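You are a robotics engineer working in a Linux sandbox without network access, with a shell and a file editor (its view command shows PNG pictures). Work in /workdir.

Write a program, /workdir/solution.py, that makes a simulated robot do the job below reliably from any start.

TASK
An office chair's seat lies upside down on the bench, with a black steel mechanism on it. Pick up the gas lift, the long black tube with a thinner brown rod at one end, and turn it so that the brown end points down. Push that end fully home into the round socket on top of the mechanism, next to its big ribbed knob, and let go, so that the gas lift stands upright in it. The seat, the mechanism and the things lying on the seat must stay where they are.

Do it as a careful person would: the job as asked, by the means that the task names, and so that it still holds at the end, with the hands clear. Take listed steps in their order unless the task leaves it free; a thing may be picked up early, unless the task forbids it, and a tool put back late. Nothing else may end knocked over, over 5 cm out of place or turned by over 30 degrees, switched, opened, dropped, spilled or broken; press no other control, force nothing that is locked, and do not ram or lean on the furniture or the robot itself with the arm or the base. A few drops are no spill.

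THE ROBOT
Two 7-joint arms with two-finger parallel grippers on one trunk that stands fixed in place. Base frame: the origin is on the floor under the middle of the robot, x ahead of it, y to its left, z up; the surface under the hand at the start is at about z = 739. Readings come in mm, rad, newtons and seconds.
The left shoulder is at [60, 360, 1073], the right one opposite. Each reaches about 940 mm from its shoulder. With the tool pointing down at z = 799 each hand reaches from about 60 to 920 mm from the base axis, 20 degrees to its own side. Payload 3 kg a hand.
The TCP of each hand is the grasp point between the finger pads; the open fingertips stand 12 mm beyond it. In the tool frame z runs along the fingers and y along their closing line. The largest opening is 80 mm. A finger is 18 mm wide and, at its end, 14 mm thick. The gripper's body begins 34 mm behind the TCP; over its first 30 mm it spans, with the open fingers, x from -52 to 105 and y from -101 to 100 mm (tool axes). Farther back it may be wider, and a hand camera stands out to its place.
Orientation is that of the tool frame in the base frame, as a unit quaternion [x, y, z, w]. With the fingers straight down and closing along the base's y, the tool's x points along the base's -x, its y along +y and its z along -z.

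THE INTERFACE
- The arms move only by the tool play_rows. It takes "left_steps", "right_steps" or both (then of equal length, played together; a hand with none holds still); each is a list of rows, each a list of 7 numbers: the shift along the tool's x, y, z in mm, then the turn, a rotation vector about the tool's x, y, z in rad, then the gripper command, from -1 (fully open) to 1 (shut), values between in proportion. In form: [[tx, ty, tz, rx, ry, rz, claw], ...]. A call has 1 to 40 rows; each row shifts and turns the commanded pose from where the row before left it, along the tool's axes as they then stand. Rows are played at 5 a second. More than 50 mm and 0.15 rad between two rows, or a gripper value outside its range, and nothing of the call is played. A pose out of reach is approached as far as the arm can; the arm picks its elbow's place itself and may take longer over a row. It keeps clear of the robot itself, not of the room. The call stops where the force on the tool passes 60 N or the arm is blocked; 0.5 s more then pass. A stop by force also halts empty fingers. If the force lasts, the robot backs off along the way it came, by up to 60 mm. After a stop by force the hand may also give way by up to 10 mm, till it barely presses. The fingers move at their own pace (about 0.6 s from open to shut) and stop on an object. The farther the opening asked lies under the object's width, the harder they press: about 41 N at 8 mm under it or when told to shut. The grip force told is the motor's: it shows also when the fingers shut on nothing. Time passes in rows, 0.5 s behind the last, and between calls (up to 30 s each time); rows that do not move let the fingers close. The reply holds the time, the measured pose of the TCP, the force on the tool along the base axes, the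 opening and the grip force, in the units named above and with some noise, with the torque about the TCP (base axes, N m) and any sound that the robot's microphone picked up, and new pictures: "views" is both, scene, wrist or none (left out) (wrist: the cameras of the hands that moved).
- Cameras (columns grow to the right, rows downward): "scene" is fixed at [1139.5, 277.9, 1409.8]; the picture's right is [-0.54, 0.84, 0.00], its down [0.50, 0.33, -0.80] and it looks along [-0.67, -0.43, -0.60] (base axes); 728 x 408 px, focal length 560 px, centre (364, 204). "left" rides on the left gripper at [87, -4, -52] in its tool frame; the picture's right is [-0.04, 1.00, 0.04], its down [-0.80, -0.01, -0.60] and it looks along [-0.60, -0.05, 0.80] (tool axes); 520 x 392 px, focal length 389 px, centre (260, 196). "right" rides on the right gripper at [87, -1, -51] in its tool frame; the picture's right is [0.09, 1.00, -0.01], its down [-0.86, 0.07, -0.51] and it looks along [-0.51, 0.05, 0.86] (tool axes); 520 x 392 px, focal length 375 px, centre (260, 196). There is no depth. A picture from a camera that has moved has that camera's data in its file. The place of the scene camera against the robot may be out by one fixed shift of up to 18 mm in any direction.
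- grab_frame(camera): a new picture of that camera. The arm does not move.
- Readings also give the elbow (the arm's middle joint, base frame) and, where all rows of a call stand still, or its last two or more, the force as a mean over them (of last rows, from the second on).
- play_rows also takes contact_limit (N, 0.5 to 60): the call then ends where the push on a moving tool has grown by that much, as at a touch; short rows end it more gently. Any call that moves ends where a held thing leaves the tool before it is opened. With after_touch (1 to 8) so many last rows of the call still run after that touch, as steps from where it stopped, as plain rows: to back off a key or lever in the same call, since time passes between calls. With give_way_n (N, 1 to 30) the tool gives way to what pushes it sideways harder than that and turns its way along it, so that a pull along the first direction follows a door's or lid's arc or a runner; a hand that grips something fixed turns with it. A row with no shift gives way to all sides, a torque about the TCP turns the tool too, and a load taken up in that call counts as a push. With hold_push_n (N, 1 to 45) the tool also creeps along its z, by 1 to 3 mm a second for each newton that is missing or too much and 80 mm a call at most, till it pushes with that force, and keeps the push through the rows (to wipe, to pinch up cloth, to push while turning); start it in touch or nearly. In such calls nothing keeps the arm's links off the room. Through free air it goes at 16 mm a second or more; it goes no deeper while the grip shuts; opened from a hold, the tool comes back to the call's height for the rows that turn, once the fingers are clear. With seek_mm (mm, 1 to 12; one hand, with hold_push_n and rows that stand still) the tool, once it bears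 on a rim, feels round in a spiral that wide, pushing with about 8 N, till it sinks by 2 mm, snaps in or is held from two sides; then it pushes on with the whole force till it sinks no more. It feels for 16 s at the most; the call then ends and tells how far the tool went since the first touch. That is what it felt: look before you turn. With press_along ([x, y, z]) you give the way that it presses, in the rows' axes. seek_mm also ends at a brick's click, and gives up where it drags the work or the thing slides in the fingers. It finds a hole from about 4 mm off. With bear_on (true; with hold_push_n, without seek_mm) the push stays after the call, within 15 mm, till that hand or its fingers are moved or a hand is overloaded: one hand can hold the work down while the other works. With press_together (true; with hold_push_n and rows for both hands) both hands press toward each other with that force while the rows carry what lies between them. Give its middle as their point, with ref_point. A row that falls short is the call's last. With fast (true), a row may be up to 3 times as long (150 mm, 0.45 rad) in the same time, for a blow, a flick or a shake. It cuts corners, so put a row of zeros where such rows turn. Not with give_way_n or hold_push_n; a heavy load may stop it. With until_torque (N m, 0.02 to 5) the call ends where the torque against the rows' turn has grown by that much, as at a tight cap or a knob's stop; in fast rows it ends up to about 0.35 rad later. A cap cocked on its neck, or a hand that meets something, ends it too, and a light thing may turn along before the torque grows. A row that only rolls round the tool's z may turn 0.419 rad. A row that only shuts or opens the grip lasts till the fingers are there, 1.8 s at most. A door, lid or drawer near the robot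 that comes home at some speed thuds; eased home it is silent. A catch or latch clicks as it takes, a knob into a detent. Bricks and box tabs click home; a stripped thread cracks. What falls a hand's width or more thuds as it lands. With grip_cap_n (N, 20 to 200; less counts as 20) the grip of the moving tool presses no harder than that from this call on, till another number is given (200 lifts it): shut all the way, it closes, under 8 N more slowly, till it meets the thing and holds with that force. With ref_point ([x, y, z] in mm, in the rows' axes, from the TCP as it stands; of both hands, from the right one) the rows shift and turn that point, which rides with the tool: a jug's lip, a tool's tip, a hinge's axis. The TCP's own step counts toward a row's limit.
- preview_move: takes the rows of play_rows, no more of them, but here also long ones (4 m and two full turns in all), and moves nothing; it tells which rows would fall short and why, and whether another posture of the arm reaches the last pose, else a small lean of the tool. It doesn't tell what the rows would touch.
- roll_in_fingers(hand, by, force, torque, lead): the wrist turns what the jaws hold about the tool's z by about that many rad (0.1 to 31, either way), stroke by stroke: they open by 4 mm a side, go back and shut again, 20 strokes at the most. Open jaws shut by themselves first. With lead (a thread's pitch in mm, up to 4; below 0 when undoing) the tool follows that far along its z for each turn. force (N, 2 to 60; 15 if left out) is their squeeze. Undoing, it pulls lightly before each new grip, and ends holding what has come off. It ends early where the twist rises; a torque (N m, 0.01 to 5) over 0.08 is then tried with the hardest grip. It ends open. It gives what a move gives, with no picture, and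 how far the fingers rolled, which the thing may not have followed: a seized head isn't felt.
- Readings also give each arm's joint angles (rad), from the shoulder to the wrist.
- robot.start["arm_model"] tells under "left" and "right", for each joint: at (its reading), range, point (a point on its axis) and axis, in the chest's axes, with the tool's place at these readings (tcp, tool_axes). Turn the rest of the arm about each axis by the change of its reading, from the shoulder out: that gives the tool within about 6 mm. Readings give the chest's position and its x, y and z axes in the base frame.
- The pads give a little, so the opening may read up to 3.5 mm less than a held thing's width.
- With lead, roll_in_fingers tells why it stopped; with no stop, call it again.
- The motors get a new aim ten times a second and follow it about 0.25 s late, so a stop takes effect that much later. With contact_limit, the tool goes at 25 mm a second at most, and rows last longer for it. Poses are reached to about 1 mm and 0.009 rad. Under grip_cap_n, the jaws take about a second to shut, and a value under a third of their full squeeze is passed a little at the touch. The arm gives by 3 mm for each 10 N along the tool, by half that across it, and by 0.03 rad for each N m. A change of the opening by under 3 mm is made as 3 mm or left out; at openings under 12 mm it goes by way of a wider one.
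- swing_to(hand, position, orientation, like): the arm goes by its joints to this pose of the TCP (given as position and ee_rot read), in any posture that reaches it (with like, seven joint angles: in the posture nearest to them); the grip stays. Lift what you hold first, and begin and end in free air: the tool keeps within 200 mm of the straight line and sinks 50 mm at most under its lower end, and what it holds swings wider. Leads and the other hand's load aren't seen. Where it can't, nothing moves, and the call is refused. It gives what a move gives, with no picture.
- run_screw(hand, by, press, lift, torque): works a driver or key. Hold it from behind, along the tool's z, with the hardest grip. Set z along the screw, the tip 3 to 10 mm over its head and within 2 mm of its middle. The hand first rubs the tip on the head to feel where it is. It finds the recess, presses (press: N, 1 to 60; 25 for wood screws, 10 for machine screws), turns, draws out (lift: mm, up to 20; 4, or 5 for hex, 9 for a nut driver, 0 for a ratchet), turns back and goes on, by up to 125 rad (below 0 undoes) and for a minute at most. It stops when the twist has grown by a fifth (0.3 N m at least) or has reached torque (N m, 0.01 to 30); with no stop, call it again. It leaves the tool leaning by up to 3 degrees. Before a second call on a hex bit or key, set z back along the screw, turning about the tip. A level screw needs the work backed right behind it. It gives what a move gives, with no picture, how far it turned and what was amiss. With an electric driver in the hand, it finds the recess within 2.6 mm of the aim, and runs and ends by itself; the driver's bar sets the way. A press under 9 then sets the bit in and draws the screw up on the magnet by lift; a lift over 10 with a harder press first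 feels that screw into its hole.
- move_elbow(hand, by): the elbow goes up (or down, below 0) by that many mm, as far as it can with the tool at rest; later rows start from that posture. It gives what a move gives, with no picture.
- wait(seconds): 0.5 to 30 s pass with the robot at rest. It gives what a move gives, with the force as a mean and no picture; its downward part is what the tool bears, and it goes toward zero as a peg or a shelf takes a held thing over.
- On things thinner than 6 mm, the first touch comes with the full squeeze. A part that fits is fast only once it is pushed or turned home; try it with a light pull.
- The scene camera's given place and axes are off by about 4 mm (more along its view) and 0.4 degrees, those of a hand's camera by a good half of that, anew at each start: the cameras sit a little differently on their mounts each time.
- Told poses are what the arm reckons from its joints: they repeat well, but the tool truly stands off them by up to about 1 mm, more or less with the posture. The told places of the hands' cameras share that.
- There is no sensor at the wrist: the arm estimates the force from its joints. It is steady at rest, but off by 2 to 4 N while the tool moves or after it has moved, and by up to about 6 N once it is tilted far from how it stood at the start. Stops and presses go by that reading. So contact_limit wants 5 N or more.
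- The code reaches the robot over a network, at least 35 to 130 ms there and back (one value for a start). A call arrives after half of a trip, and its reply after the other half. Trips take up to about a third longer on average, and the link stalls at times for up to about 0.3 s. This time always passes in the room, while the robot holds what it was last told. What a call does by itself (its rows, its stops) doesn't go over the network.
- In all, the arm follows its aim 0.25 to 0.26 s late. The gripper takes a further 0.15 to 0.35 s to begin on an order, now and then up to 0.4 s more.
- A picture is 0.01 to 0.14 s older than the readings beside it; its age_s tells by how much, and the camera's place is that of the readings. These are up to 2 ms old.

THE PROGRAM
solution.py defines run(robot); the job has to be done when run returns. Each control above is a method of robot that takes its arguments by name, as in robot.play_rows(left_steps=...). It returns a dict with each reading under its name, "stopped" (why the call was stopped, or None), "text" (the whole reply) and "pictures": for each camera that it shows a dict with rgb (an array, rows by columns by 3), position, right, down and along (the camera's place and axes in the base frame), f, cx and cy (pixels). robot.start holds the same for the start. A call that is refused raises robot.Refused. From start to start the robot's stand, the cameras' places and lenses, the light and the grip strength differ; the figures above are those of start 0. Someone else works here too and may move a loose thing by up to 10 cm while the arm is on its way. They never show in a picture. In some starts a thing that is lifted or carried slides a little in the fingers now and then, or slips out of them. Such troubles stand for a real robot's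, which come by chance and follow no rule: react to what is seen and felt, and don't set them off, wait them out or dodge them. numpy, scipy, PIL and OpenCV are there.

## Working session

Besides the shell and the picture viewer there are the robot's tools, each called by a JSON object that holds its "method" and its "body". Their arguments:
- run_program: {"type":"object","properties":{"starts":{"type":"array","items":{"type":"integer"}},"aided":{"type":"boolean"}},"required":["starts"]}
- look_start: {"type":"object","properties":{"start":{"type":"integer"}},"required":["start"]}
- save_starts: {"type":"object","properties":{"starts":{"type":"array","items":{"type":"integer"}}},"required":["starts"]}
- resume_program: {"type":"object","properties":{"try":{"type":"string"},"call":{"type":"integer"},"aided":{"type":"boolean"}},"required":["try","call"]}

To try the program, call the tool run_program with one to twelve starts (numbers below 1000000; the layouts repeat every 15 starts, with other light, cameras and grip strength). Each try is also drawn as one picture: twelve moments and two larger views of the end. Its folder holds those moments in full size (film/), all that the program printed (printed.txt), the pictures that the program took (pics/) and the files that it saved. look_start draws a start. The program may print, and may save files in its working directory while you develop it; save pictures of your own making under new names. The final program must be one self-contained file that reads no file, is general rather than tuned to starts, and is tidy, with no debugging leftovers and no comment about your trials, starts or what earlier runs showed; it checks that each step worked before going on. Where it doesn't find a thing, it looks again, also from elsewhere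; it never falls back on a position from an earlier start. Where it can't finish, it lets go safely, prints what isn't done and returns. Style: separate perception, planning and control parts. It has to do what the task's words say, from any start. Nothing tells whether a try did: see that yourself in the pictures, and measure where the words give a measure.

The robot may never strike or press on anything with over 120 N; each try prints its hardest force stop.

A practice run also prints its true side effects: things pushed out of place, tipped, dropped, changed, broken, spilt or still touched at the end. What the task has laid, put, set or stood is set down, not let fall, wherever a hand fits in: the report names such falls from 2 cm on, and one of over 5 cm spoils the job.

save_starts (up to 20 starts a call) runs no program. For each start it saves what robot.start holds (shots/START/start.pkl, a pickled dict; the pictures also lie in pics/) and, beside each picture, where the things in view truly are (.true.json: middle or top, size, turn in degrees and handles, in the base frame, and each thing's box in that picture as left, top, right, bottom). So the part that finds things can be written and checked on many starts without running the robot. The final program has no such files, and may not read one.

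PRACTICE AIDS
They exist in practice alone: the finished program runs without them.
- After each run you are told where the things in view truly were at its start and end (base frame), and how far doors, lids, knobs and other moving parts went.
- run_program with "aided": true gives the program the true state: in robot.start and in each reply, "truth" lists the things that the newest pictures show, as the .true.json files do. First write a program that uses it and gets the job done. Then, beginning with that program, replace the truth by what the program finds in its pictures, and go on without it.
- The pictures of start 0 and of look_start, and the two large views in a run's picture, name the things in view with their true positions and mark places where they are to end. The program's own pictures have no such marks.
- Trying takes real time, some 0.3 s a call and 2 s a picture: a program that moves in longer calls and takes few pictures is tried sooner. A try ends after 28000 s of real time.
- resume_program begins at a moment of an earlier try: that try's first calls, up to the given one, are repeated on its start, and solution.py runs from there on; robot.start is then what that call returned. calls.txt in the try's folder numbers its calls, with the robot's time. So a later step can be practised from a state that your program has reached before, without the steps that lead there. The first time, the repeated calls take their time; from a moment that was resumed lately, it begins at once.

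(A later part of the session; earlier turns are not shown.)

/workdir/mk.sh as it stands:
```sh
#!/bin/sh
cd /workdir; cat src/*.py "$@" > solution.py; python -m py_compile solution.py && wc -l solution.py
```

```bash
cd /workdir && cat src/e_job.py; cat dev/wrap.py; cat dev/T
```

```text
# ======================================================================================================
# The job
# ======================================================================================================

class Job:
    def __init__(self, robot):
        self.link = Link(robot)
        self.hands = [Hand(self.link, "right"), Hand(self.link, "left")]
        self.holder, self.watcher = self.hands
        self.socket, self.knob = None, None
        self.held = None            # the gas lift in the frame of the holder's tool
        self.origin = None          # the hand that picked it up, its grip, and how it was found
        self.passed_at = None       # how the holder and the other hand pointed when it was passed between them
        self.watch_arc = None       # the watcher stands at its first pose

    def held_lift(self):
        return self.held.placed(self.holder.pose)

    def held_station(self):
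        return self.held.station(np.zeros(3))

    def snapped(self):
        return "snap" in self.link.sounds

    def rod_is_in(self):
        lift = self.held_lift()
        return self.snapped() or (self.socket.bears(lift) and self.socket.depth_of(lift) > 0.5)

    def step_back(self):
        """The hands may start close to a standing gas lift, so they first go straight towards the trunk."""
        for hand in self.hands:
            too_far = max(hand.pose.position[0] - hand.build.rest_pose().position[0], 0.0)
            hand.move(hand.pose.shifted([-too_far, 0.0, 0.0]))

    def survey(self):
        """Find the socket and the gas lift, looking elsewhere until both are seen."""
        self.step_back()
        views = []
        for target, least_support in zip(SURVEY_TARGETS, (0.7, 0.7, 0.57)):
            for hand in self.hands:
                views += hand.look_from(hand.build.lookouts(NEAR_EYES, hand.build.from_shoulder(target)))
            lift = find_gas_lift(views, least_support)
            if lift and self.socket and self.socket.bears(lift):
                return lift
            socket = lift and find_socket(views, self.socket)
            if socket:
                self.socket, self.knob = socket, find_knob(socket, views)
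                return lift
        raise Trouble("the gas lift and the socket were not both found")

    @staticmethod
    def reach_round(hand, lift, grip):
        """Bring open fingers round the gas lift, checking on the way in that it is still where it was seen."""
        hand.set_opening(grip.opening(lift))
        for distance in grip.stand_offs:
            if not hand.ease_to(grip.pose(lift).backed(distance)):
                hand.move(hand.pose.backed(60.0))
                raise Trouble("something is in the hand's way to the gas lift")
            lift = follow_gas_lift(lift, grip.station, hand.look())
            if lift is None:
                hand.move(hand.pose.backed(grip.stand_offs[0] - distance))
                raise Trouble("the gas lift is no longer where it was seen")
        hand.grip_opening = grip.opening(lift)
        hand.feel_to(grip.pose(lift))
        if norm(hand.pose.position - grip.pose(lift).position) > 7.0:
            raise NoRoom("the fingers met something on their way round the tube")
        return lift

    def grasp(self, hand, lift):
        hand.shut()
        self.held = between_pads(lift, hand.pose, hand.reading("grip_width"))

    def grasp_low(self, lift):
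        """Go down a standing tube and take it there. Should it slide later, it lands before it leaves the fingers."""
        self.holder.feel_to(self.holder.pose.at_height(lift.point(LOW_STATION)[2]))
        self.grasp(self.holder, lift)

    def lift_off(self):
        """Raise the gas lift a little. If its weight stays on the bench, let go of it there."""
        hand, unloaded = self.holder, self.holder.load
        hand.move(hand.pose.shifted(LIFT_OFF * UP), pace=Hand.SLOW)
        if hand.load - unloaded < LEAST_WEIGHT:
            hand.withdraw(230.0)
            raise Trouble("the gas lift did not come up with the fingers")

    def renew_grip(self):
        """Stand the gas lift on what is under it, and take it again lower down."""
        hand = self.holder
        hand.move(straightened(self.held, hand.pose.shifted(5.0 * UP)), pace=Hand.SLOW)
        if hand.slants_outward():
            tip = self.held_lift().tip
            hand.move(upright_pose(self.held, tip, hand.build.level_yaw(tip, -PICKING_SLANTS[0])), pace=Hand.SLOW)
        if not hand.feel_to(hand.pose.shifted(-2.0 * SEAT_DEPTH * UP)):
            raise Trouble("the gas lift found nothing to stand on")
        lift = self.held_lift()
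        hand.set_opening(2.0 * lift.radius(LOW_STATION) + 8.0)
        self.grasp_low(lift)
        self.lift_off()

    def draw_nearer(self, lift, grip):
        """Pull a lying gas lift some way along by one end."""
        hand = self.holder
        lift = self.reach_round(hand, lift, grip)
        hand.set_opening(0.0)
        with suppress(Trouble):
            hand.move(hand.pose.shifted(6.0 * UP), pace=Hand.SLOW)
            hand.feel_to(hand.pose.shifted(drawing_shift(lift, grip.station, self.socket)))
            hand.move(hand.pose.shifted(-6.0 * UP), pace=Hand.SLOW)
        hand.withdraw(230.0)

    def roll_clear(self, lift):
        """Roll a lying gas lift away from the seat. The higher the fingers were stopped, the more room is needed."""
        hand = self.holder
        stopped_at = hand.pose.position[2] - lift.point(BALANCE_STATION)[2]
        tops, shift = rolling_strokes(lift, self.socket, max(round(stopped_at / 20.0), 1))
        hand.withdraw(80.0)
        hand.set_opening(0.0)
        for on_top in tops:
            hand.move(on_top.backed(60.0))
            found = hand.feel_to(on_top.backed(-25.0)) and hand.pose.position[2] < on_top.position[2] + 15.0
            if found:
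                hand.drag(shift)
            hand.move(hand.pose.backed(60.0))
            if not found:
                break
        hand.move(hand.pose.backed(140.0))
        hand.set_opening(FULL_OPENING)

    def choose_grip(self, lift):
        """Make the nearest hand that reaches the gas lift the holder, changing its arm's posture if need be."""
        pairs = sorted(permutations(self.hands), key=lambda pair: norm(pair[0].build.shoulder - lift.point(BAND)))
        for self.holder, self.watcher in pairs:
            self.watcher.rest()
            for turn_first, grip in product((False, True), grips_for(self.holder.build, lift, self.socket)):
                if turn_first:
                    with suppress(Trouble):
                        self.holder.swing(Pose(self.holder.build.rest_pose().position, grip.pose(lift).axes))
                if self.holder.reaches(grip.entry(lift), grip.pose(lift)):
                    return grip
        raise Trouble("no hand reaches the gas lift")

    def pick(self, lift):
        grip = self.choose_grip(lift)
        self.holder.move(grip.entry(lift))
        if grip.station in END_STATIONS:
            self.draw_nearer(lift, grip)
            raise Trouble("the gas lift lay too far away and had to be drawn nearer")
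        if lift.tilt() < STANDING_TILT:
            self.grasp_low(self.reach_round(self.holder, lift, grip))
        else:
            try:
                self.grasp(self.holder, self.reach_round(self.holder, lift, grip))
            except NoRoom:
                self.roll_clear(lift)
                raise
        self.origin = self.holder, grip, self.held_lift()
        self.lift_off()

    def check_hold(self):
        """Let the free hand see, past the holder's wrist, how the gas lift sits in the fingers now."""
        eyes = FAR_EYES if self.holder.slants_outward() else NEAR_EYES
        views = self.watcher.look_from(self.watcher.build.lookouts(eyes, self.held_lift().tip))
        self.watcher.rest()
        if not self.holder.holds_tube():
            raise Trouble("the gas lift slipped out of the fingers")
        self.held = locate_held(self.held, self.holder.pose, views).placed(self.holder.pose.inverse())

    def turn_upright(self):
        """Turn the gas lift brown end down: close over the bench if the arm can do that, else in free air."""
        hand = self.holder
        yaws = righting_yaws(hand.build, self.held_lift())
        for pull, yaw in product(PULLS, yaws):
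            path = righting_path(self.held, hand.pose, self.socket, yaw, pull)
            if hand.reaches(*path, raised(self.held, path[-1], self.socket)):
                hand.move(*path)
                return
        hand.move(*hoisting_path(self.held, hand.pose, self.socket))
        hand.travel(upright_pose(self.held, hand.pose.at_height(self.socket.mouth[2] + KNOB_HEIGHT).position, yaws[0]))

    def raise_upright(self):
        """Hold the gas lift firmly, brown end down, its tip higher than the lever. It may slide at each stage."""
        hand = self.holder
        for _ in range(10):
            lift = self.held_lift()
            if lift.tilt() > STANDING_TILT:
                self.turn_upright()
            elif self.held_station() > TAPER:
                self.renew_grip()
            elif lift.tip[2] < self.socket.mouth[2] + CARRY_HEIGHT - 10.0:
                hand.move(straightened(self.held, hand.pose.shifted(5.0 * UP)), pace=Hand.SLOW)
                hand.ease_to(raised(self.held, hand.pose, self.socket))
            else:
                return
            self.check_hold()
        raise Trouble("the gas lift keeps sliding down in the fingers")

    def carry(self, plan):
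        """Carry the gas lift upright along one of the paths that plan gives.

        If the load changes, look: either it has slid down, or it has met something and must go higher."""
        hand = self.holder
        for _ in range(5):
            *preferred, plain = ([straightened(self.held, hand.pose)] + path for path in plan())
            if hand.ease_to(*next((path for path in preferred if hand.reaches(*path)), plain)):
                return
            station = self.held_station()
            self.check_hold()
            if self.held_station() < station + 15.0:
                hand.move(hand.pose.shifted(25.0 * UP), pace=Hand.SLOW)
            self.raise_upright()
        raise Trouble("the gas lift keeps touching something on its way")

    def pass_over(self, giving_yaw, taking_yaw):
        """Hand the upright gas lift to the other hand, which looks at it from two sides and then takes it."""
        giver, taker = self.holder, self.watcher
        self.carry(lambda: [[upright_pose(self.held, meeting_place(self.socket), giving_yaw)]])
        if not giver.reaches(giver.pose.backed(120.0)):
            raise Trouble("the giving hand would not get clear of the gas lift")
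        lift = self.held_lift()
        aslant, facing = (side_grip(LOW_STATION + HAND_SPACING, taking_yaw - taker.build.inward * turn).pose(lift)
                          for turn in (0.47, 0.0))
        lookouts = [aslant.backed(240.0), facing.backed(240.0)]
        taker.travel(*lookouts, facing.backed(120.0))
        lift = locate_held(self.held, giver.pose, taker.look_from(lookouts))
        grip = side_grip(free_station(lift.station(giver.pose.position)), taking_yaw)
        self.grasp(taker, self.reach_round(taker, lift, grip))
        self.holder, self.watcher = taker, giver
        self.passed_at = taking_yaw, giving_yaw
        giver.withdraw(230.0)
        giver.rest()

    def insertion_slant(self):
        hand = self.holder
        return next((slant for slant in (OUTWARD_SLANTS if hand.slants_outward() else INWARD_SLANTS)
                     if hand.reaches(*insertion_path(hand.build, self.held, self.socket, slant))), None)

    def bring_to_socket(self):
        slant = self.insertion_slant()
        if slant is None and self.holder is self.origin[0]:
            self.pass_over(*meeting_yaws(self.holder.build, self.socket, self.holder.slants_outward()))
            slant = self.insertion_slant()
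        if slant is None:
            raise Trouble("no hand reaches the socket")
        build = self.holder.build
        self.carry(lambda: carrying_paths(build, self.held, self.held_lift().tip, self.socket, self.knob, slant))

    def watch(self):
        """Views of the socket from both ends of the watcher's arc."""
        if self.watch_arc is None:
            build = self.watcher.build
            arcs = build.watch_arcs(self.socket, self.holder.yaw)
            self.watch_arc = next((arc for arc in arcs if self.watcher.reaches(*arc, build.beyond(arc[-1]))), None)
            if self.watch_arc is None:
                raise Trouble("the free hand can't get a view of the socket")
            self.watcher.move(self.watch_arc[0])
        first = self.watcher.look()
        self.watcher.move(*self.watch_arc[1:])
        self.watch_arc.reverse()
        return [first, self.watcher.look()]

    def line_up(self, offset):
        """Hold the rod upright just over the socket's mouth."""
        for _ in range(8):
            self.socket, lift = locate_together(self.socket, self.held, self.holder.pose, self.watch())
            self.held = lift.placed(self.holder.pose.inverse())
            hover = self.socket.mouth + np.r_[offset, HOVER_HEIGHT]
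            if lift.tilt() > 0.015 or norm(hover - lift.tip) > 15.0:
                risen, *onward = hovering_path(self.held, self.holder.pose, hover)
                self.holder.move(risen, pace=Hand.SLOW)
                self.holder.ease_to(*onward)
                continue
            self.holder.shift(hover - lift.tip)
            if norm(across(hover - lift.tip)) < 3.0:
                return
        raise Trouble("the rod could not be lined up with the socket")

    def lower_into_socket(self):
        """Lower the rod by feel. If it lands on the rim, lift it, look again and aim a little differently."""
        for offset in AIM_OFFSETS:
            self.line_up(offset)
            hover = self.holder.pose
            self.holder.feel_to(hover.shifted(-(HOVER_HEIGHT + SOCKET_DEPTH * self.held.scale + 4.0) * UP))
            if self.rod_is_in():
                return
            self.holder.move(self.holder.pose.at_height(hover.position[2]), pace=Hand.SLOW)
        raise Trouble("the rod keeps landing on the socket's rim")

    def settle(self, sway):
        """Held stiffly the rod catches just short of the bottom. Free to lean, it finds the middle and sinks.

        The tube is taken again low down, where the pushing hand has less leverage on the mechanism."""
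        hand, lift = self.holder, self.held_lift()
        hand.set_opening(FULL_OPENING)
        pose = hand.pose.at_height(lift.point(LOW_STATION)[2])
        hand.move(*(pose.shifted(by * pose.axes[:, 1]) for by in (0.0, sway, -sway, 0.0)), pace=Hand.CREEP)
        self.link.call("wait", seconds=0.5)
        self.grasp(hand, lift)

    def push_home(self):
        for sway in (0.0, 12.0, 20.0):
            if not self.snapped():
                self.settle(sway)
            for force in PUSH_FORCES:
                self.holder.push_down(force)
                if self.snapped():
                    break
            self.holder.push_down(TOUCH_FORCE)
            if self.snapped():
                return
        raise Trouble("the rod is in the socket but has not snapped home")

    def let_go(self):
        """Release the gas lift and see that it stands in the socket by itself."""
        lift = self.held_lift()
        self.holder.grip_opening = FULL_OPENING
        self.holder.withdraw(150.0)
        lift = check_gas_lift(lift, self.watch())
        if lift is None or not self.socket.bears(lift):
            raise Trouble("the gas lift is not seen standing in the socket")

    def carry_on(self):
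        """Do what is left of the job."""
        if not self.holder.holds_tube():
            lift = self.survey()
            if self.snapped() and self.socket.bears(lift):
                return
            self.pick(lift)
        if not self.rod_is_in():
            self.raise_upright()
            self.bring_to_socket()
            self.lower_into_socket()
        self.push_home()
        self.let_go()

    def clear_empty_hands(self):
        """Let things come to rest, and take each hand that holds nothing away from the work."""
        self.link.call("wait", seconds=1.0)
        self.watch_arc = None
        for hand in (self.watcher, self.holder):
            if hand is self.watcher or not hand.holds_tube():
                hand.withdraw(230.0)
                hand.rest()

    def put_back(self):
        """Set the gas lift down as it was found, with the hand that took it from there."""
        picker, grip, lift = self.origin
        self.raise_upright()
        if self.holder is not picker:
            self.pass_over(*self.passed_at)
        pose = holding_pose(self.held, lift.tip, lift.axis, grip.way)
        picker.move(*returning_path(self.held, pose, self.socket, righting_yaws(picker.build, lift)[0]))
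        picker.feel_to(pose.shifted(-10.0 * UP))
        picker.grip_opening = grip.opening(lift)

    def give_up(self):
        """Let go safely: in the socket if the rod is in it, else where the gas lift came from."""
        self.clear_empty_hands()
        if self.holder.holds_tube():
            if not self.rod_is_in():
                self.put_back()
            self.holder.withdraw(230.0)


def run(robot):
    job, setbacks = Job(robot), []
    for _ in range(MOST_SETBACKS):
        try:
            if setbacks:
                job.clear_empty_hands()
            job.carry_on()
            print("Done: the gas lift stands in the socket, pushed home.")
            return
        except Trouble as trouble:
            print(f"Setback: {trouble}.")
            setbacks.append(str(trouble))
        if setbacks[-MOST_REPEATS:] == setbacks[-1:] * MOST_REPEATS:
            break
    try:
        job.give_up()
    except Trouble as trouble:
        print(f"The gas lift could not be put back: {trouble}.")
    print("Not done: the gas lift is not home in the socket.")


# ---- dev logging ----
import pickle as _pk, sys as _sys, traceback as _tb
np.set_printoptions(precision=2,suppress=True,linewidth=250)
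_LOG=open('log.txt','w'); _REC=[]; _T={}; _PICS=[]
def _log(*a): print(*a,file=_LOG); _LOG.flush()
def _tl():
    g=np.array(_T['gas lift']['centre']); o=np.array(_T['gas lift outer tube']['centre']); k=_T['gas lift']['size'][2]/180
    a=unit(o-g); return GasLift(g-a*90*k,a,k)
def _ts():
    k=_T['gas lift']['size'][2]/180; return Socket(np.array(_T['tilt housing']['pivot'])+UP*48.8*k,k)
def _who(n=2):
    f=_sys._getframe(n); o=[]
    while f:
        if f.f_code.co_name in dir(Job) and f.f_code.co_name!='carry_on': o.append(f.f_code.co_name)
        f=f.f_back
    return '<'.join(o[:2])
_call=Link.call; _N=[0]
def _c(self,control,**a):
    r=_call(self,control,**a); _N[0]+=1
    for t in r.get('truth') or []: _T[t['name']]=t
    side='left' if 'left_steps' in a or a.get('hand')=='left' or a.get('camera')=='left' else 'right'
    g=lambda k:np.array(self.readings[side+'_'+k])
    if control=='preview_move':
        if 'every row' not in r['text']: _log(_N[0],'  preview',_who(),r['text'][:230])
    elif control=='grab_frame': _log(_N[0],'  look',side,'#%d'%len(_PICS))
    else: _log(_N[0],'t',r.get('t'),_who(),control[:5],side[0],{k:v for k,v in a.items() if k in('hold_push_n','contact_limit')} or '',g('position'),'F',g('ft_force'),'w',g('grip_width'),'q',g('joint angles'),r.get('heard') or '',r['stopped'] or '', 'SHORT' if 'short' in r['text'] else '')
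    return r
Link.call=_c
_vi=View.__init__
def _v(self,p):
    _vi(self,p); self.n=len(_PICS); _PICS.append((dict(p),dict(_T)))
View.__init__=_v
def _err(s):
    try:
        if isinstance(s,tuple): return ' | '.join(map(_err,s))
        if isinstance(s,GasLift):
            o=f'lift {s.tip} ax {s.axis*57.3} k {s.scale:.3f}'
            if _T: L=_tl(); o+=f' err tip {s.tip-L.tip} s260 {s.point(260)-L.point(260)} k {s.scale/L.scale:.3f}'
            return o
        if isinstance(s,Socket):
            o=f'sock {s.mouth} k {s.scale:.3f}'
            if _T: S=_ts(); o+=f' err {s.mouth-S.mouth} k {s.scale/S.scale:.3f}'
            return o
    except KeyError: pass
    return str(s)
def _plain(x):
    if isinstance(x,View): return ('view',x.n)
    if isinstance(x,(list,tuple)): return [_plain(y) for y in x]
    if isinstance(x,GasLift): return ('lift',x.tip,x.axis,x.scale)
    if isinstance(x,Socket): return ('socket',x.mouth,x.scale)
    if isinstance(x,Pose): return ('pose',x.position,x.axes)
    return x
def _spy(name):
    f=globals()[name]
    def g(*a,**k):
        _REC.append([name,_plain(a),None]); r=f(*a,**k); _REC[-1][2]=_plain(r); _log('    >>',name,_err(r)); return r
    globals()[name]=g
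for _n in('find_gas_lift','find_socket','follow_gas_lift','locate_together','locate_held','check_gas_lift'): _spy(_n)
_ti=Trouble.__init__
def _t(self,*a): _ti(self,*a); _log('!! TROUBLE',*a)
Trouble.__init__=_t
_run=run
def run(robot):
    if len(robot.start['pictures'])<3:
        robot.start['pictures']={s:robot.grab_frame(camera=s)['pictures'][s] for s in('left','right')}
    for t in robot.start.get('truth') or []: _T[t['name']]=t
    try: _run(robot)
    except Trouble: pass
    except Exception: print(_tb.format_exc()[-700:])
    finally: _pk.dump((_PICS,_REC),open('rec.pkl','wb'))
#!/bin/sh
/workdir/dev/S $1 "${2:-find_gas|locate_held|TROUBLE|swing|thud|snap|STOP|stopped|SHORT|raise_upright play}" 260 | sed -e 's/stopped in row \([0-9]*\).*left the tool.*/LEFT \1/' -e 's/stopped in row \([0-9]*\).*/STOP \1/' -e 's/_gas_lift//' -e "s/{'contact_limit': 8.0}/C/" -e "s/'hold_push_n': //" -e 's/ t [0-9.]*//' | grep -v "check_hold<.* w " | cut -c1-${3:-140}
```

```bash
cd /workdir && ./mk.sh dev/wrap.py
```

```text
1468 solution.py
```

{"method": "run_program", "body": {"starts": [275,278,279,223,224,230,245,260,49,251,281,1000]}}

```text
start 275: the program ran to its end; ended at 121 s after 83 calls; force stops 0; side effects: none; picture: runs/055_start275/film.png
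truly, at the start (base frame, mm): tilt housing middle [692.0, 95.0, 868.0], turned to -0.0 degrees (shut 0.0, open 10.0); gas lift outer tube middle [731.0, -269.0, 1045.0], slid to -0.0 (shut 0.0, open 107.0); tilt tension knob middle [645.0, 101.0, 925.0], turned to 0.0 degrees (shut 0.0, open 720.0); kitchen roll middle [565.0, -346.0, 878.0], turned -10.0 degrees; seat height lever middle [708.0, -130.0, 884.0], turned to -0.0 degrees (shut 0.0, open 9.0); machine screw middle [586.0, 53.0, 846.0], turned -97.0 degrees; long cross-head screwdriver middle [568.0, -6.0, 849.0], turned -21.0 degrees; machine screw middle [697.0, 185.0, 840.0], turned 73.0 degrees; gas lift middle [731.0, -269.0, 851.0], turned -92.0 degrees; chair tilt mechanism middle [713.0, 93.0, 856.0], turned -97.0 degrees; chair seat middle [707.0, 93.0, 801.0], turned -97.0 degrees
truly, at the end (base frame, mm): tilt housing middle [692.0, 96.0, 868.0], turned to -0.0 degrees (shut 0.0, open 10.0); gas lift outer tube middle [739.0, 90.0, 1172.0], slid to -0.0 (shut 0.0, open 107.0); gas lift middle [739.0, 90.0, 979.0], turned -30.0 degrees; tilt tension knob middle [646.0, 101.0, 925.0], turned to 0.0 degrees (shut 0.0, open 720.0); machine screw middle [586.0, 53.0, 846.0], turned -97.0 degrees; long cross-head screwdriver middle [567.0, -6.0, 848.0], turned -22.0 degrees; machine screw middle [697.0, 185.0, 840.0], turned 73.0 degrees; chair tilt mechanism middle [713.0, 93.0, 856.0], turned -97.0 degrees; seat height lever middle [708.0, -130.0, 884.0], turned to -0.0 degrees (shut 0.0, open 9.0); chair seat middle [707.0, 93.0, 801.0], turned -97.0 degrees
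truly, parts that move: tilt housing turns from 0 (shut) to 10 (open) degrees: -0 at the start, -0 to -0 on the way, -0 at the end; gas lift outer tube slides from 0 (shut) to 107 (open) mm: -0 at the start, -0 to -0 on the way, -0 at the end; tilt tension knob turns from 0 (shut) to 720 (open) degrees: 0 at the start, 0 to 0 on the way, 0 at the end; seat height lever turns from 0 (shut) to 9 (open) degrees: -0 at the start, -0 to -0 on the way, -0 at the end; castor wheel turns from 0 (shut) to 360 (open) degrees: 0 at the start, 0 to 0 on the way, 0 at the end; castor wheel turns from 0 (shut) to 360 (open) degrees: 0 at the start, 0 to 0 on the way, 0 at the end; castor wheel turns from 0 (shut) to 360 (open) degrees: 0 at the start, 0 to 0 on the way, 0 at the end
Done: the gas lift stands in the socket, pushed home.

start 278: the program ran to its end; ended at 204 s after 152 calls; force stops 0; side effects: none; picture: runs/055_start278/film.png
truly, at the start (base frame, mm): tilt housing middle [724.0, 52.0, 859.0], turned to -0.0 degrees (shut 0.0, open 10.0); tilt tension knob middle [677.0, 56.0, 916.0], turned to 0.0 degrees (shut 0.0, open 720.0); gas lift outer tube middle [766.0, -297.0, 1036.0], slid to -0.0 (shut 0.0, open 107.0); machine screw middle [725.0, 141.0, 831.0], turned 75.0 degrees; machine screw middle [619.0, 6.0, 837.0], turned -95.0 degrees; kitchen roll middle [596.0, -456.0, 869.0], turned -85.0 degrees; chair tilt mechanism middle [745.0, 50.0, 847.0], turned -95.0 degrees; seat height lever middle [748.0, -173.0, 875.0], turned to -0.0 degrees (shut 0.0, open 9.0); long cross-head screwdriver middle [604.0, -54.0, 840.0], turned -19.0 degrees; chair seat middle [739.0, 50.0, 793.0], turned -95.0 degrees; gas lift middle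 [766.0, -297.0, 842.0], turned -99.0 degrees
truly, at the end (base frame, mm): tilt housing middle [724.0, 53.0, 859.0], turned to -0.0 degrees (shut 0.0, open 10.0); gas lift outer tube middle [770.0, 49.0, 1163.0], slid to -0.0 (shut 0.0, open 107.0); gas lift middle [770.0, 49.0, 970.0], turned -65.0 degrees; tilt tension knob middle [677.0, 57.0, 916.0], turned to 0.0 degrees (shut 0.0, open 720.0); machine screw middle [619.0, 6.0, 837.0], turned -94.0 degrees; long cross-head screwdriver middle [604.0, -54.0, 840.0], turned -19.0 degrees; machine screw middle [725.0, 141.0, 831.0], turned 75.0 degrees; chair tilt mechanism middle [745.0, 51.0, 847.0], turned -95.0 degrees; seat height lever middle [747.0, -172.0, 875.0], turned to -0.0 degrees (shut 0.0, open 9.0); chair seat middle [739.0, 50.0, 793.0], turned -95.0 degrees
truly, parts that move: tilt housing turns from 0 (shut) to 10 (open) degrees: -0 at the start, -0 to -0 on the way, -0 at the end; tilt tension knob turns from 0 (shut) to 720 (open) degrees: 0 at the start, 0 to 0 on the way, 0 at the end; gas lift outer tube slides from 0 (shut) to 107 (open) mm: -0 at the start, -0 to -0 on the way, -0 at the end; seat height lever turns from 0 (shut) to 9 (open) degrees: -0 at the start, -0 to -0 on the way, -0 at the end; castor wheel turns from 0 (shut) to 360 (open) degrees: 0 at the start, 0 to 0 on the way, 0 at the end
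Setback: the gas lift is not to be seen in the hand.
Done: the gas lift stands in the socket, pushed home.

start 279: the program ran to its end; ended at 204 s after 154 calls; force stops 0; side effects: none; picture: runs/055_start279/film.png
truly, at the start (base frame, mm): tilt housing middle [685.0, 135.0, 864.0], turned to -0.0 degrees (shut 0.0, open 10.0); gas lift outer tube middle [726.0, -226.0, 1040.0], slid to -0.0 (shut 0.0, open 106.0); gas lift middle [726.0, -226.0, 847.0], turned -90.0 degrees; tilt tension knob middle [639.0, 138.0, 920.0], turned to 0.0 degrees (shut 0.0, open 720.0); mug middle [567.0, -387.0, 802.0], turned -173.0 degrees; seat height lever middle [716.0, -88.0, 879.0], turned to -0.0 degrees (shut 0.0, open 9.0); machine screw middle [583.0, 86.0, 842.0], turned -93.0 degrees; machine screw middle [684.0, 224.0, 836.0], turned 77.0 degrees; chair tilt mechanism middle [707.0, 134.0, 852.0], turned -93.0 degrees; long cross-head screwdriver middle [569.0, 26.0, 845.0], turned -17.0 degrees; sponge middle [782.0, -483.0, 769.0]; chair seat middle [701.0, 134.0, 797.0], turned -93.0 degrees
truly, at the end (base frame, mm): tilt housing middle [686.0, 136.0, 864.0], turned to -0.0 degrees (shut 0.0, open 10.0); gas lift outer tube middle [732.0, 133.0, 1167.0], slid to -0.0 (shut 0.0, open 106.0); gas lift middle [732.0, 133.0, 974.0], turned -22.0 degrees; tilt tension knob middle [639.0, 138.0, 920.0], turned to 0.0 degrees (shut 0.0, open 720.0); machine screw middle [583.0, 86.0, 842.0], turned -93.0 degrees; long cross-head screwdriver middle [569.0, 26.0, 845.0], turned -17.0 degrees; machine screw middle [684.0, 225.0, 836.0], turned 77.0 degrees; chair tilt mechanism middle [707.0, 135.0, 852.0], turned -93.0 degrees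; seat height lever middle [716.0, -87.0, 879.0], turned to -0.0 degrees (shut 0.0, open 9.0); chair seat middle [701.0, 134.0, 797.0], turned -93.0 degrees
truly, parts that move: tilt housing turns from 0 (shut) to 10 (open) degrees: -0 at the start, -0 to -0 on the way, -0 at the end; gas lift outer tube slides from 0 (shut) to 106 (open) mm: -0 at the start, -0 to -0 on the way, -0 at the end; tilt tension knob turns from 0 (shut) to 720 (open) degrees: 0 at the start, 0 to 0 on the way, 0 at the end; seat height lever turns from 0 (shut) to 9 (open) degrees: -0 at the start, -0 to -0 on the way, -0 at the end; castor wheel turns from 0 (shut) to 360 (open) degrees: 0 at the start, 0 to 0 on the way, 0 at the end
Setback: the gas lift is not to be seen in the hand.
Setback: the gas lift is not to be seen in the hand.
Setback: the gas lift is not to be seen in the hand.
Done: the gas lift stands in the socket, pushed home.

start 223: the program ran to its end; ended at 123 s after 85 calls; force stops 0; side effects: none; picture: runs/055_start223/film.png
truly, at the start (base frame, mm): tilt housing middle [733.0, 73.0, 836.0], turned to -0.0 degrees (shut 0.0, open 10.0); tilt tension knob middle [687.0, 76.0, 891.0], turned to 0.0 degrees (shut 0.0, open 720.0); machine screw middle [732.0, 161.0, 809.0], turned 76.0 degrees; chair tilt mechanism middle [753.0, 72.0, 824.0], turned -94.0 degrees; machine screw middle [631.0, 26.0, 814.0], turned -94.0 degrees; seat height lever middle [761.0, -146.0, 851.0], turned to -0.0 degrees (shut 0.0, open 9.0); chair seat middle [747.0, 71.0, 771.0], turned -94.0 degrees; gas lift outer tube middle [502.0, -261.0, 752.0], slid to -0.0 (shut 0.0, open 104.0); gas lift middle [690.0, -273.0, 752.0], turned -94.0 degrees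; long cross-head screwdriver middle [617.0, -33.0, 816.0], turned -18.0 degrees; short cross-head screwdriver middle [663.0, 640.0, 739.0], turned -94.0 degrees
truly, at the end (base frame, mm): tilt housing middle [733.0, 73.0, 836.0], turned to -0.0 degrees (shut 0.0, open 10.0); gas lift outer tube middle [778.0, 70.0, 1133.0], slid to -0.0 (shut 0.0, open 104.0); gas lift middle [778.0, 70.0, 944.0], turned -180.0 degrees; tilt tension knob middle [687.0, 76.0, 891.0], turned to 0.0 degrees (shut 0.0, open 720.0); seat height lever middle [761.0, -146.0, 851.0], turned to -0.0 degrees (shut 0.0, open 9.0); long cross-head screwdriver middle [617.0, -33.0, 816.0], turned -18.0 degrees; machine screw middle [732.0, 161.0, 809.0], turned 76.0 degrees; machine screw middle [631.0, 26.0, 814.0], turned -94.0 degrees; chair tilt mechanism middle [753.0, 72.0, 824.0], turned -94.0 degrees; chair seat middle [747.0, 71.0, 771.0], turned -94.0 degrees
truly, parts that move: tilt housing turns from 0 (shut) to 10 (open) degrees: -0 at the start, -0 to -0 on the way, -0 at the end; tilt tension knob turns from 0 (shut) to 720 (open) degrees: 0 at the start, 0 to 0 on the way, 0 at the end; seat height lever turns from 0 (shut) to 9 (open) degrees: -0 at the start, -0 to -0 on the way, -0 at the end; gas lift outer tube slides from 0 (shut) to 104 (open) mm: -0 at the start, -0 to -0 on the way, -0 at the end; castor wheel turns from 0 (shut) to 360 (open) degrees: 0 at the start, 0 to 0 on the way, 0 at the end
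Done: the gas lift stands in the socket, pushed home.

start 224: the program ran to its end; ended at 126 s after 78 calls; force stops 0; side effects: none; picture: runs/055_start224/film.png
truly, at the start (base frame, mm): tilt housing middle [712.0, 88.0, 857.0], turned to -0.0 degrees (shut 0.0, open 10.0); gas lift outer tube middle [760.0, -277.0, 1034.0], slid to -0.0 (shut 0.0, open 107.0); tilt tension knob middle [665.0, 90.0, 914.0], turned to 0.0 degrees (shut 0.0, open 720.0); machine screw middle [711.0, 178.0, 829.0], turned 76.0 degrees; gas lift middle [760.0, -277.0, 840.0], turned -88.0 degrees; chair tilt mechanism middle [733.0, 87.0, 845.0], turned -93.0 degrees; seat height lever middle [742.0, -136.0, 872.0], turned to -0.0 degrees (shut 0.0, open 9.0); chair seat middle [728.0, 86.0, 790.0], turned -93.0 degrees; long cross-head screwdriver middle [595.0, -21.0, 837.0], turned -18.0 degrees; sponge middle [725.0, -551.0, 761.0]; oil can middle [951.0, -375.0, 843.0], turned 180.0 degrees
truly, at the end (base frame, mm): tilt housing middle [712.0, 88.0, 857.0], turned to -0.0 degrees (shut 0.0, open 10.0); gas lift outer tube middle [759.0, 85.0, 1161.0], slid to -0.0 (shut 0.0, open 107.0); gas lift middle [759.0, 85.0, 967.0], turned -26.0 degrees; tilt tension knob middle [665.0, 90.0, 914.0], turned to 0.0 degrees (shut 0.0, open 720.0); machine screw middle [609.0, 39.0, 835.0], turned -93.0 degrees; long cross-head screwdriver middle [595.0, -21.0, 837.0], turned -18.0 degrees; machine screw middle [711.0, 178.0, 829.0], turned 76.0 degrees; chair tilt mechanism middle [733.0, 87.0, 845.0], turned -93.0 degrees; seat height lever middle [742.0, -136.0, 872.0], turned to -0.0 degrees (shut 0.0, open 9.0); chair seat middle [728.0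, 86.0, 790.0], turned -93.0 degrees
truly, parts that move: tilt housing turns from 0 (shut) to 10 (open) degrees: -0 at the start, -0 to -0 on the way, -0 at the end; gas lift outer tube slides from 0 (shut) to 107 (open) mm: -0 at the start, -0 to -0 on the way, -0 at the end; tilt tension knob turns from 0 (shut) to 720 (open) degrees: 0 at the start, 0 to 0 on the way, 0 at the end; seat height lever turns from 0 (shut) to 9 (open) degrees: -0 at the start, -0 to -0 on the way, -0 at the end; castor wheel turns from 0 (shut) to 360 (open) degrees: 0 at the start, 0 to 0 on the way, 0 at the end
Done: the gas lift stands in the socket, pushed home.

start 230: the program ran to its end; ended at 328 s after 244 calls; force stops 0; side effects: none; picture: runs/055_start230/film.png
truly, at the start (base frame, mm): tilt housing middle [692.0, 95.0, 868.0], turned to -0.0 degrees (shut 0.0, open 10.0); gas lift outer tube middle [731.0, -269.0, 1045.0], slid to -0.0 (shut 0.0, open 107.0); kitchen roll middle [562.0, -346.0, 878.0], turned -10.0 degrees; tilt tension knob middle [645.0, 101.0, 925.0], turned to 0.0 degrees (shut 0.0, open 720.0); machine screw middle [697.0, 185.0, 840.0], turned 73.0 degrees; seat height lever middle [708.0, -131.0, 884.0], turned to -0.0 degrees (shut 0.0, open 9.0); gas lift middle [731.0, -269.0, 851.0], turned -92.0 degrees; machine screw middle [586.0, 53.0, 846.0], turned -97.0 degrees; chair tilt mechanism middle [713.0, 93.0, 856.0], turned -97.0 degrees; long cross-head screwdriver middle [568.0, -6.0, 849.0], turned -21.0 degrees; chair seat middle [707.0, 93.0, 801.0], turned -97.0 degrees; sponge middle [636.0, -516.0, 772.0]
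truly, at the end (base frame, mm): tilt housing middle [692.0, 95.0, 868.0], turned to -0.0 degrees (shut 0.0, open 10.0); gas lift outer tube middle [739.0, 90.0, 1172.0], slid to -0.0 (shut 0.0, open 107.0); gas lift middle [739.0, 90.0, 979.0], turned -55.0 degrees; tilt tension knob middle [645.0, 101.0, 925.0], turned to 0.0 degrees (shut 0.0, open 720.0); seat height lever middle [708.0, -131.0, 884.0], turned to -0.0 degrees (shut 0.0, open 9.0); machine screw middle [697.0, 185.0, 840.0], turned 73.0 degrees; long cross-head screwdriver middle [567.0, -6.0, 848.0], turned -21.0 degrees; chair tilt mechanism middle [713.0, 93.0, 856.0], turned -97.0 degrees; machine screw middle [586.0, 53.0, 846.0], turned -97.0 degrees; chair seat middle [707.0, 93.0, 801.0], turned -97.0 degrees; kitchen roll middle [549.0, -329.0, 878.0], turned -17.0 degrees
truly, parts that move: tilt housing turns from 0 (shut) to 10 (open) degrees: -0 at the start, -0 to -0 on the way, -0 at the end; gas lift outer tube slides from 0 (shut) to 107 (open) mm: -0 at the start, -0 to -0 on the way, -0 at the end; tilt tension knob turns from 0 (shut) to 720 (open) degrees: 0 at the start, 0 to 0 on the way, 0 at the end; seat height lever turns from 0 (shut) to 9 (open) degrees: -0 at the start, -0 to -0 on the way, -0 at the end; castor wheel turns from 0 (shut) to 360 (open) degrees: 0 at the start, 0 to 0 on the way, 0 at the end; castor wheel turns from 0 (shut) to 360 (open) degrees: 0 at the start, 0 to 0 on the way, 0 at the end; castor wheel turns from 0 (shut) to 360 (open) degrees: 0 at the start, 0 to 0 on the way, 0 at the end; castor wheel turns from 0 (shut) to 360 (open) degrees: 0 at the start, 0 to 0 on the way, 0 at the end
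Setback: the gas lift slipped out of the fingers.
Setback: the gas lift slipped out of the fingers.
Done: the gas lift stands in the socket, pushed home.

start 245: the program ran to its end; ended at 327 s after 228 calls; force stops 0; side effects: none; picture: runs/055_start245/film.png
truly, at the start (base frame, mm): tilt housing middle [692.0, 95.0, 868.0], turned to -0.0 degrees (shut 0.0, open 10.0); gas lift outer tube middle [731.0, -269.0, 1045.0], slid to -0.0 (shut 0.0, open 107.0); tilt tension knob middle [645.0, 101.0, 925.0], turned to 0.0 degrees (shut 0.0, open 720.0); seat height lever middle [708.0, -131.0, 884.0], turned to -0.0 degrees (shut 0.0, open 9.0); gas lift middle [731.0, -269.0, 851.0], turned -92.0 degrees; machine screw middle [586.0, 53.0, 846.0], turned -97.0 degrees; machine screw middle [697.0, 185.0, 840.0], turned 73.0 degrees; long cross-head screwdriver middle [568.0, -6.0, 849.0], turned -21.0 degrees; chair tilt mechanism middle [713.0, 93.0, 856.0], turned -97.0 degrees; chair seat middle [707.0, 93.0, 801.0], turned -97.0 degrees
truly, at the end (base frame, mm): tilt housing middle [692.0, 95.0, 868.0], turned to -0.0 degrees (shut 0.0, open 10.0); gas lift outer tube middle [739.0, 90.0, 1172.0], slid to -0.0 (shut 0.0, open 107.0); gas lift middle [739.0, 90.0, 979.0], turned -23.0 degrees; tilt tension knob middle [645.0, 101.0, 925.0], turned to 0.0 degrees (shut 0.0, open 720.0); long cross-head screwdriver middle [568.0, -6.0, 849.0], turned -21.0 degrees; machine screw middle [697.0, 185.0, 840.0], turned 73.0 degrees; chair tilt mechanism middle [713.0, 93.0, 856.0], turned -97.0 degrees; seat height lever middle [708.0, -130.0, 884.0], turned to -0.0 degrees (shut 0.0, open 9.0); chair seat middle [707.0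, 93.0, 801.0], turned -97.0 degrees
truly, parts that move: tilt housing turns from 0 (shut) to 10 (open) degrees: -0 at the start, -0 to -0 on the way, -0 at the end; gas lift outer tube slides from 0 (shut) to 107 (open) mm: -0 at the start, -0 to -0 on the way, -0 at the end; tilt tension knob turns from 0 (shut) to 720 (open) degrees: 0 at the start, 0 to 0 on the way, 0 at the end; seat height lever turns from 0 (shut) to 9 (open) degrees: -0 at the start, -0 to -0 on the way, -0 at the end; castor wheel turns from 0 (shut) to 360 (open) degrees: 0 at the start, 0 to 0 on the way, 0 at the end; castor wheel turns from 0 (shut) to 360 (open) degrees: 0 at the start, 0 to 0 on the way, 0 at the end; castor wheel turns from 0 (shut) to 360 (open) degrees: 0 at the start, 0 to 0 on the way, 0 at the end
Setback: the gas lift is not to be seen in the hand.
Setback: the gas lift is not to be seen in the hand.
Setback: the gas lift slipped out of the fingers.
Setback: the gas lift did not come up with the fingers.
Done: the gas lift stands in the socket, pushed home.

start 260: the program ran to its end; ended at 121 s after 76 calls; force stops 0; side effects: none; picture: runs/055_start260/film.png
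truly, at the start (base frame, mm): tilt housing middle [692.0, 95.0, 868.0], turned to -0.0 degrees (shut 0.0, open 10.0); gas lift outer tube middle [731.0, -269.0, 1045.0], slid to -0.0 (shut 0.0, open 107.0); kitchen roll middle [563.0, -346.0, 878.0], turned -10.0 degrees; tilt tension knob middle [645.0, 101.0, 925.0], turned to 0.0 degrees (shut 0.0, open 720.0); gas lift middle [731.0, -269.0, 851.0], turned -92.0 degrees; seat height lever middle [708.0, -131.0, 884.0], turned to -0.0 degrees (shut 0.0, open 9.0); machine screw middle [697.0, 185.0, 840.0], turned 73.0 degrees; chair tilt mechanism middle [713.0, 93.0, 856.0], turned -97.0 degrees; long cross-head screwdriver middle [568.0, -6.0, 849.0], turned -21.0 degrees; chair seat middle [707.0, 93.0, 801.0], turned -97.0 degrees; sponge middle [636.0, -516.0, 772.0]
truly, at the end (base frame, mm): tilt housing middle [692.0, 95.0, 868.0], turned to -0.0 degrees (shut 0.0, open 10.0); gas lift outer tube middle [739.0, 90.0, 1172.0], slid to -0.0 (shut 0.0, open 107.0); gas lift middle [739.0, 90.0, 979.0], turned -30.0 degrees; tilt tension knob middle [645.0, 101.0, 925.0], turned to 0.0 degrees (shut 0.0, open 720.0); machine screw middle [586.0, 53.0, 846.0], turned -97.0 degrees; long cross-head screwdriver middle [568.0, -6.0, 849.0], turned -21.0 degrees; machine screw middle [697.0, 185.0, 840.0], turned 73.0 degrees; chair tilt mechanism middle [713.0, 93.0, 856.0], turned -97.0 degrees; seat height lever middle [708.0, -131.0, 884.0], turned to -0.0 degrees (shut 0.0, open 9.0); chair seat middle [707.0, 93.0, 801.0], turned -97.0 degrees
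truly, parts that move: tilt housing turns from 0 (shut) to 10 (open) degrees: -0 at the start, -0 to -0 on the way, -0 at the end; gas lift outer tube slides from 0 (shut) to 107 (open) mm: -0 at the start, -0 to -0 on the way, -0 at the end; tilt tension knob turns from 0 (shut) to 720 (open) degrees: 0 at the start, 0 to 0 on the way, 0 at the end; seat height lever turns from 0 (shut) to 9 (open) degrees: -0 at the start, -0 to -0 on the way, -0 at the end; castor wheel turns from 0 (shut) to 360 (open) degrees: 0 at the start, 0 to 0 on the way, 0 at the end
Done: the gas lift stands in the socket, pushed home.

start 49: the program ran to its end; ended at 189 s after 126 calls; force stops 0; side effects: none; picture: runs/055_start49/film.png
truly, at the start (base frame, mm): tilt housing middle [752.0, 185.0, 854.0], turned to -0.0 degrees (shut 0.0, open 10.0); tilt tension knob middle [705.0, 181.0, 911.0], turned to 0.0 degrees (shut 0.0, open 720.0); gas lift outer tube middle [861.0, -168.0, 1031.0], slid to -0.0 (shut 0.0, open 107.0); machine screw middle [656.0, 122.0, 832.0], turned -85.0 degrees; kitchen roll middle [701.0, -342.0, 864.0], turned 166.0 degrees; seat height lever middle [812.0, -34.0, 869.0], turned to -0.0 degrees (shut 0.0, open 9.0); long cross-head screwdriver middle [650.0, 60.0, 834.0], turned -10.0 degrees; machine screw middle [738.0, 274.0, 826.0], turned 84.0 degrees; chair tilt mechanism middle [773.0, 187.0, 842.0], turned -85.0 degrees; gas lift middle [861.0, -168.0, 837.0], turned -89.0 degrees; chair seat middle [767.0, 185.0, 787.0], turned -85.0 degrees
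truly, at the end (base frame, mm): tilt housing middle [752.0, 185.0, 854.0], turned to -0.0 degrees (shut 0.0, open 10.0); gas lift outer tube middle [799.0, 189.0, 1159.0], slid to -0.0 (shut 0.0, open 107.0); gas lift middle [799.0, 189.0, 965.0], turned -33.0 degrees; tilt tension knob middle [705.0, 181.0, 911.0], turned to 0.0 degrees (shut 0.0, open 720.0); machine screw middle [738.0, 274.0, 826.0], turned 84.0 degrees; long cross-head screwdriver middle [650.0, 60.0, 834.0], turned -10.0 degrees; chair tilt mechanism middle [773.0, 187.0, 842.0], turned -85.0 degrees; seat height lever middle [812.0, -34.0, 869.0], turned to -0.0 degrees (shut 0.0, open 9.0); chair seat middle [767.0, 185.0, 787.0], turned -85.0 degrees
truly, parts that move: tilt housing turns from 0 (shut) to 10 (open) degrees: -0 at the start, -0 to -0 on the way, -0 at the end; tilt tension knob turns from 0 (shut) to 720 (open) degrees: 0 at the start, 0 to 0 on the way, 0 at the end; gas lift outer tube slides from 0 (shut) to 107 (open) mm: -0 at the start, -0 to -0 on the way, -0 at the end; seat height lever turns from 0 (shut) to 9 (open) degrees: -0 at the start, -0 to -0 on the way, -0 at the end; castor wheel turns from 0 (shut) to 360 (open) degrees: 0 at the start, 0 to 0 on the way, 0 at the end
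Setback: the gas lift did not come up with the fingers.
Done: the gas lift stands in the socket, pushed home.

start 251: the program ran to its end; ended at 121 s after 79 calls; force stops 0; side effects: none; picture: runs/055_start251/film.png
truly, at the start (base frame, mm): tilt housing middle [677.0, 254.0, 855.0], turned to -0.0 degrees (shut 0.0, open 10.0); gas lift outer tube middle [782.0, -104.0, 1033.0], slid to -0.0 (shut 0.0, open 107.0); tilt tension knob middle [630.0, 249.0, 912.0], turned to 0.0 degrees (shut 0.0, open 720.0); machine screw middle [582.0, 189.0, 833.0], turned -84.0 degrees; machine screw middle [661.0, 343.0, 828.0], turned 86.0 degrees; seat height lever middle [743.0, 36.0, 871.0], turned to -0.0 degrees (shut 0.0, open 9.0); gas lift middle [782.0, -104.0, 838.0], turned -80.0 degrees; chair tilt mechanism middle [698.0, 256.0, 844.0], turned -84.0 degrees; long cross-head screwdriver middle [578.0, 127.0, 836.0], turned -8.0 degrees; chair seat middle [692.0, 255.0, 788.0], turned -84.0 degrees; oil can middle [597.0, -267.0, 842.0], turned -144.0 degrees
truly, at the end (base frame, mm): tilt housing middle [677.0, 254.0, 855.0], turned to -0.0 degrees (shut 0.0, open 10.0); gas lift outer tube middle [724.0, 259.0, 1161.0], slid to -0.0 (shut 0.0, open 107.0); gas lift middle [724.0, 259.0, 966.0], turned -20.0 degrees; tilt tension knob middle [630.0, 249.0, 912.0], turned to 0.0 degrees (shut 0.0, open 720.0); machine screw middle [582.0, 189.0, 833.0], turned -84.0 degrees; long cross-head screwdriver middle [578.0, 127.0, 836.0], turned -8.0 degrees; chair tilt mechanism middle [698.0, 256.0, 844.0], turned -84.0 degrees; machine screw middle [661.0, 343.0, 828.0], turned 86.0 degrees; seat height lever middle [742.0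, 36.0, 871.0], turned to -0.0 degrees (shut 0.0, open 9.0); chair seat middle [692.0, 255.0, 788.0], turned -84.0 degrees
truly, parts that move: tilt housing turns from 0 (shut) to 10 (open) degrees: -0 at the start, -0 to -0 on the way, -0 at the end; gas lift outer tube slides from 0 (shut) to 107 (open) mm: -0 at the start, -0 to -0 on the way, -0 at the end; tilt tension knob turns from 0 (shut) to 720 (open) degrees: 0 at the start, 0 to 0 on the way, 0 at the end; seat height lever turns from 0 (shut) to 9 (open) degrees: -0 at the start, -0 to -0 on the way, -0 at the end; castor wheel turns from 0 (shut) to 360 (open) degrees: 0 at the start, 0 to 0 on the way, 0 at the end
Done: the gas lift stands in the socket, pushed home.

start 281: the program ran to its end; ended at 126 s after 81 calls; force stops 0; side effects: none; picture: runs/055_start281/film.png
truly, at the start (base frame, mm): tilt housing middle [677.0, 254.0, 855.0], turned to -0.0 degrees (shut 0.0, open 10.0); gas lift outer tube middle [782.0, -104.0, 1033.0], slid to -0.0 (shut 0.0, open 107.0); tilt tension knob middle [630.0, 249.0, 912.0], turned to 0.0 degrees (shut 0.0, open 720.0); machine screw middle [661.0, 343.0, 828.0], turned 86.0 degrees; machine screw middle [582.0, 189.0, 833.0], turned -84.0 degrees; gas lift middle [782.0, -104.0, 838.0], turned -80.0 degrees; seat height lever middle [743.0, 36.0, 871.0], turned to -0.0 degrees (shut 0.0, open 9.0); chair tilt mechanism middle [698.0, 256.0, 844.0], turned -84.0 degrees; oil can middle [585.0, -309.0, 842.0], turned -144.0 degrees; chair seat middle [692.0, 255.0, 788.0], turned -84.0 degrees; long cross-head screwdriver middle [578.0, 127.0, 836.0], turned -8.0 degrees
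truly, at the end (base frame, mm): tilt housing middle [677.0, 254.0, 855.0], turned to -0.0 degrees (shut 0.0, open 10.0); gas lift outer tube middle [724.0, 259.0, 1161.0], slid to -0.0 (shut 0.0, open 107.0); gas lift middle [724.0, 259.0, 966.0], turned -23.0 degrees; tilt tension knob middle [630.0, 249.0, 912.0], turned to 0.0 degrees (shut 0.0, open 720.0); machine screw middle [582.0, 189.0, 833.0], turned -84.0 degrees; long cross-head screwdriver middle [578.0, 127.0, 836.0], turned -8.0 degrees; machine screw middle [661.0, 343.0, 828.0], turned 86.0 degrees; chair tilt mechanism middle [698.0, 256.0, 844.0], turned -84.0 degrees; seat height lever middle [743.0, 36.0, 871.0], turned to -0.0 degrees (shut 0.0, open 9.0); chair seat middle [692.0, 255.0, 788.0], turned -84.0 degrees
truly, parts that move: tilt housing turns from 0 (shut) to 10 (open) degrees: -0 at the start, -0 to -0 on the way, -0 at the end; gas lift outer tube slides from 0 (shut) to 107 (open) mm: -0 at the start, -0 to -0 on the way, -0 at the end; tilt tension knob turns from 0 (shut) to 720 (open) degrees: 0 at the start, 0 to 0 on the way, 0 at the end; seat height lever turns from 0 (shut) to 9 (open) degrees: -0 at the start, -0 to -0 on the way, -0 at the end; castor wheel turns from 0 (shut) to 360 (open) degrees: 0 at the start, 0 to 0 on the way, 0 at the end
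Done: the gas lift stands in the socket, pushed home.

start 1000: the program ran to its end; ended at 213 s after 163 calls; force stops 0; side effects: none; picture: runs/055_start1000/film.png
truly, at the start (base frame, mm): tilt housing middle [763.0, 127.0, 859.0], turned to -0.0 degrees (shut 0.0, open 10.0); lid middle [661.0, -319.0, 972.0], turned 59.0 degrees; gas lift outer tube middle [809.0, -239.0, 1038.0], slid to -0.0 (shut 0.0, open 108.0); tilt tension knob middle [716.0, 131.0, 917.0], turned to 0.0 degrees (shut 0.0, open 720.0); machine screw middle [657.0, 82.0, 837.0], turned -96.0 degrees; water bottle middle [661.0, -319.0, 860.0], turned 59.0 degrees; seat height lever middle [783.0, -101.0, 875.0], turned to -0.0 degrees (shut 0.0, open 9.0); gas lift middle [809.0, -239.0, 842.0], turned -97.0 degrees; machine screw middle [766.0, 217.0, 831.0], turned 74.0 degrees; long cross-head screwdriver middle [639.0, 21.0, 840.0], turned -20.0 degrees; chair tilt mechanism middle [784.0, 124.0, 848.0], turned -96.0 degrees; chair seat middle [778.0, 124.0, 792.0], turned -96.0 degrees
truly, at the end (base frame, mm): tilt housing middle [763.0, 127.0, 859.0], turned to -0.0 degrees (shut 0.0, open 10.0); gas lift outer tube middle [810.0, 122.0, 1167.0], slid to -0.0 (shut 0.0, open 108.0); gas lift middle [810.0, 122.0, 971.0], turned -43.0 degrees; tilt tension knob middle [716.0, 131.0, 917.0], turned to 0.0 degrees (shut 0.0, open 720.0); machine screw middle [657.0, 82.0, 837.0], turned -96.0 degrees; long cross-head screwdriver middle [639.0, 21.0, 840.0], turned -20.0 degrees; machine screw middle [766.0, 217.0, 831.0], turned 74.0 degrees; chair tilt mechanism middle [784.0, 125.0, 848.0], turned -96.0 degrees; seat height lever middle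 [783.0, -101.0, 875.0], turned to -0.0 degrees (shut 0.0, open 9.0); chair seat middle [778.0, 124.0, 792.0], turned -96.0 degrees
truly, parts that move: tilt housing turns from 0 (shut) to 10 (open) degrees: -0 at the start, -0 to -0 on the way, -0 at the end; gas lift outer tube slides from 0 (shut) to 108 (open) mm: -0 at the start, -0 to -0 on the way, -0 at the end; tilt tension knob turns from 0 (shut) to 720 (open) degrees: 0 at the start, 0 to 0 on the way, 0 at the end; seat height lever turns from 0 (shut) to 9 (open) degrees: -0 at the start, -0 to -0 on the way, -0 at the end
Setback: the gas lift is not to be seen in the hand.
Setback: the gas lift is not to be seen in the hand.
Setback: the gas lift is not to be seen in the hand.
Done: the gas lift stands in the socket, pushed home.
```

```bash
cd /workdir && for s in 278 279 1000 245; do echo "== $s"; dev/T runs/055_start$s "find_gas|locate_held|locate_tog|TROUBLE|swing|thud|snap|STOP|stopped|SHORT" 150; done
```

```text
== 278
== 279
== 1000
== 245grep: /workdir/runs/runs/055_start278/log.txt: No such file or directory
grep: /workdir/runs/runs/055_start279/log.txt: No such file or directory
grep: /workdir/runs/runs/055_start1000/log.txt: No such file or directory
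grep: /workdir/runs/runs/055_start245/log.txt: No such file or directory
```

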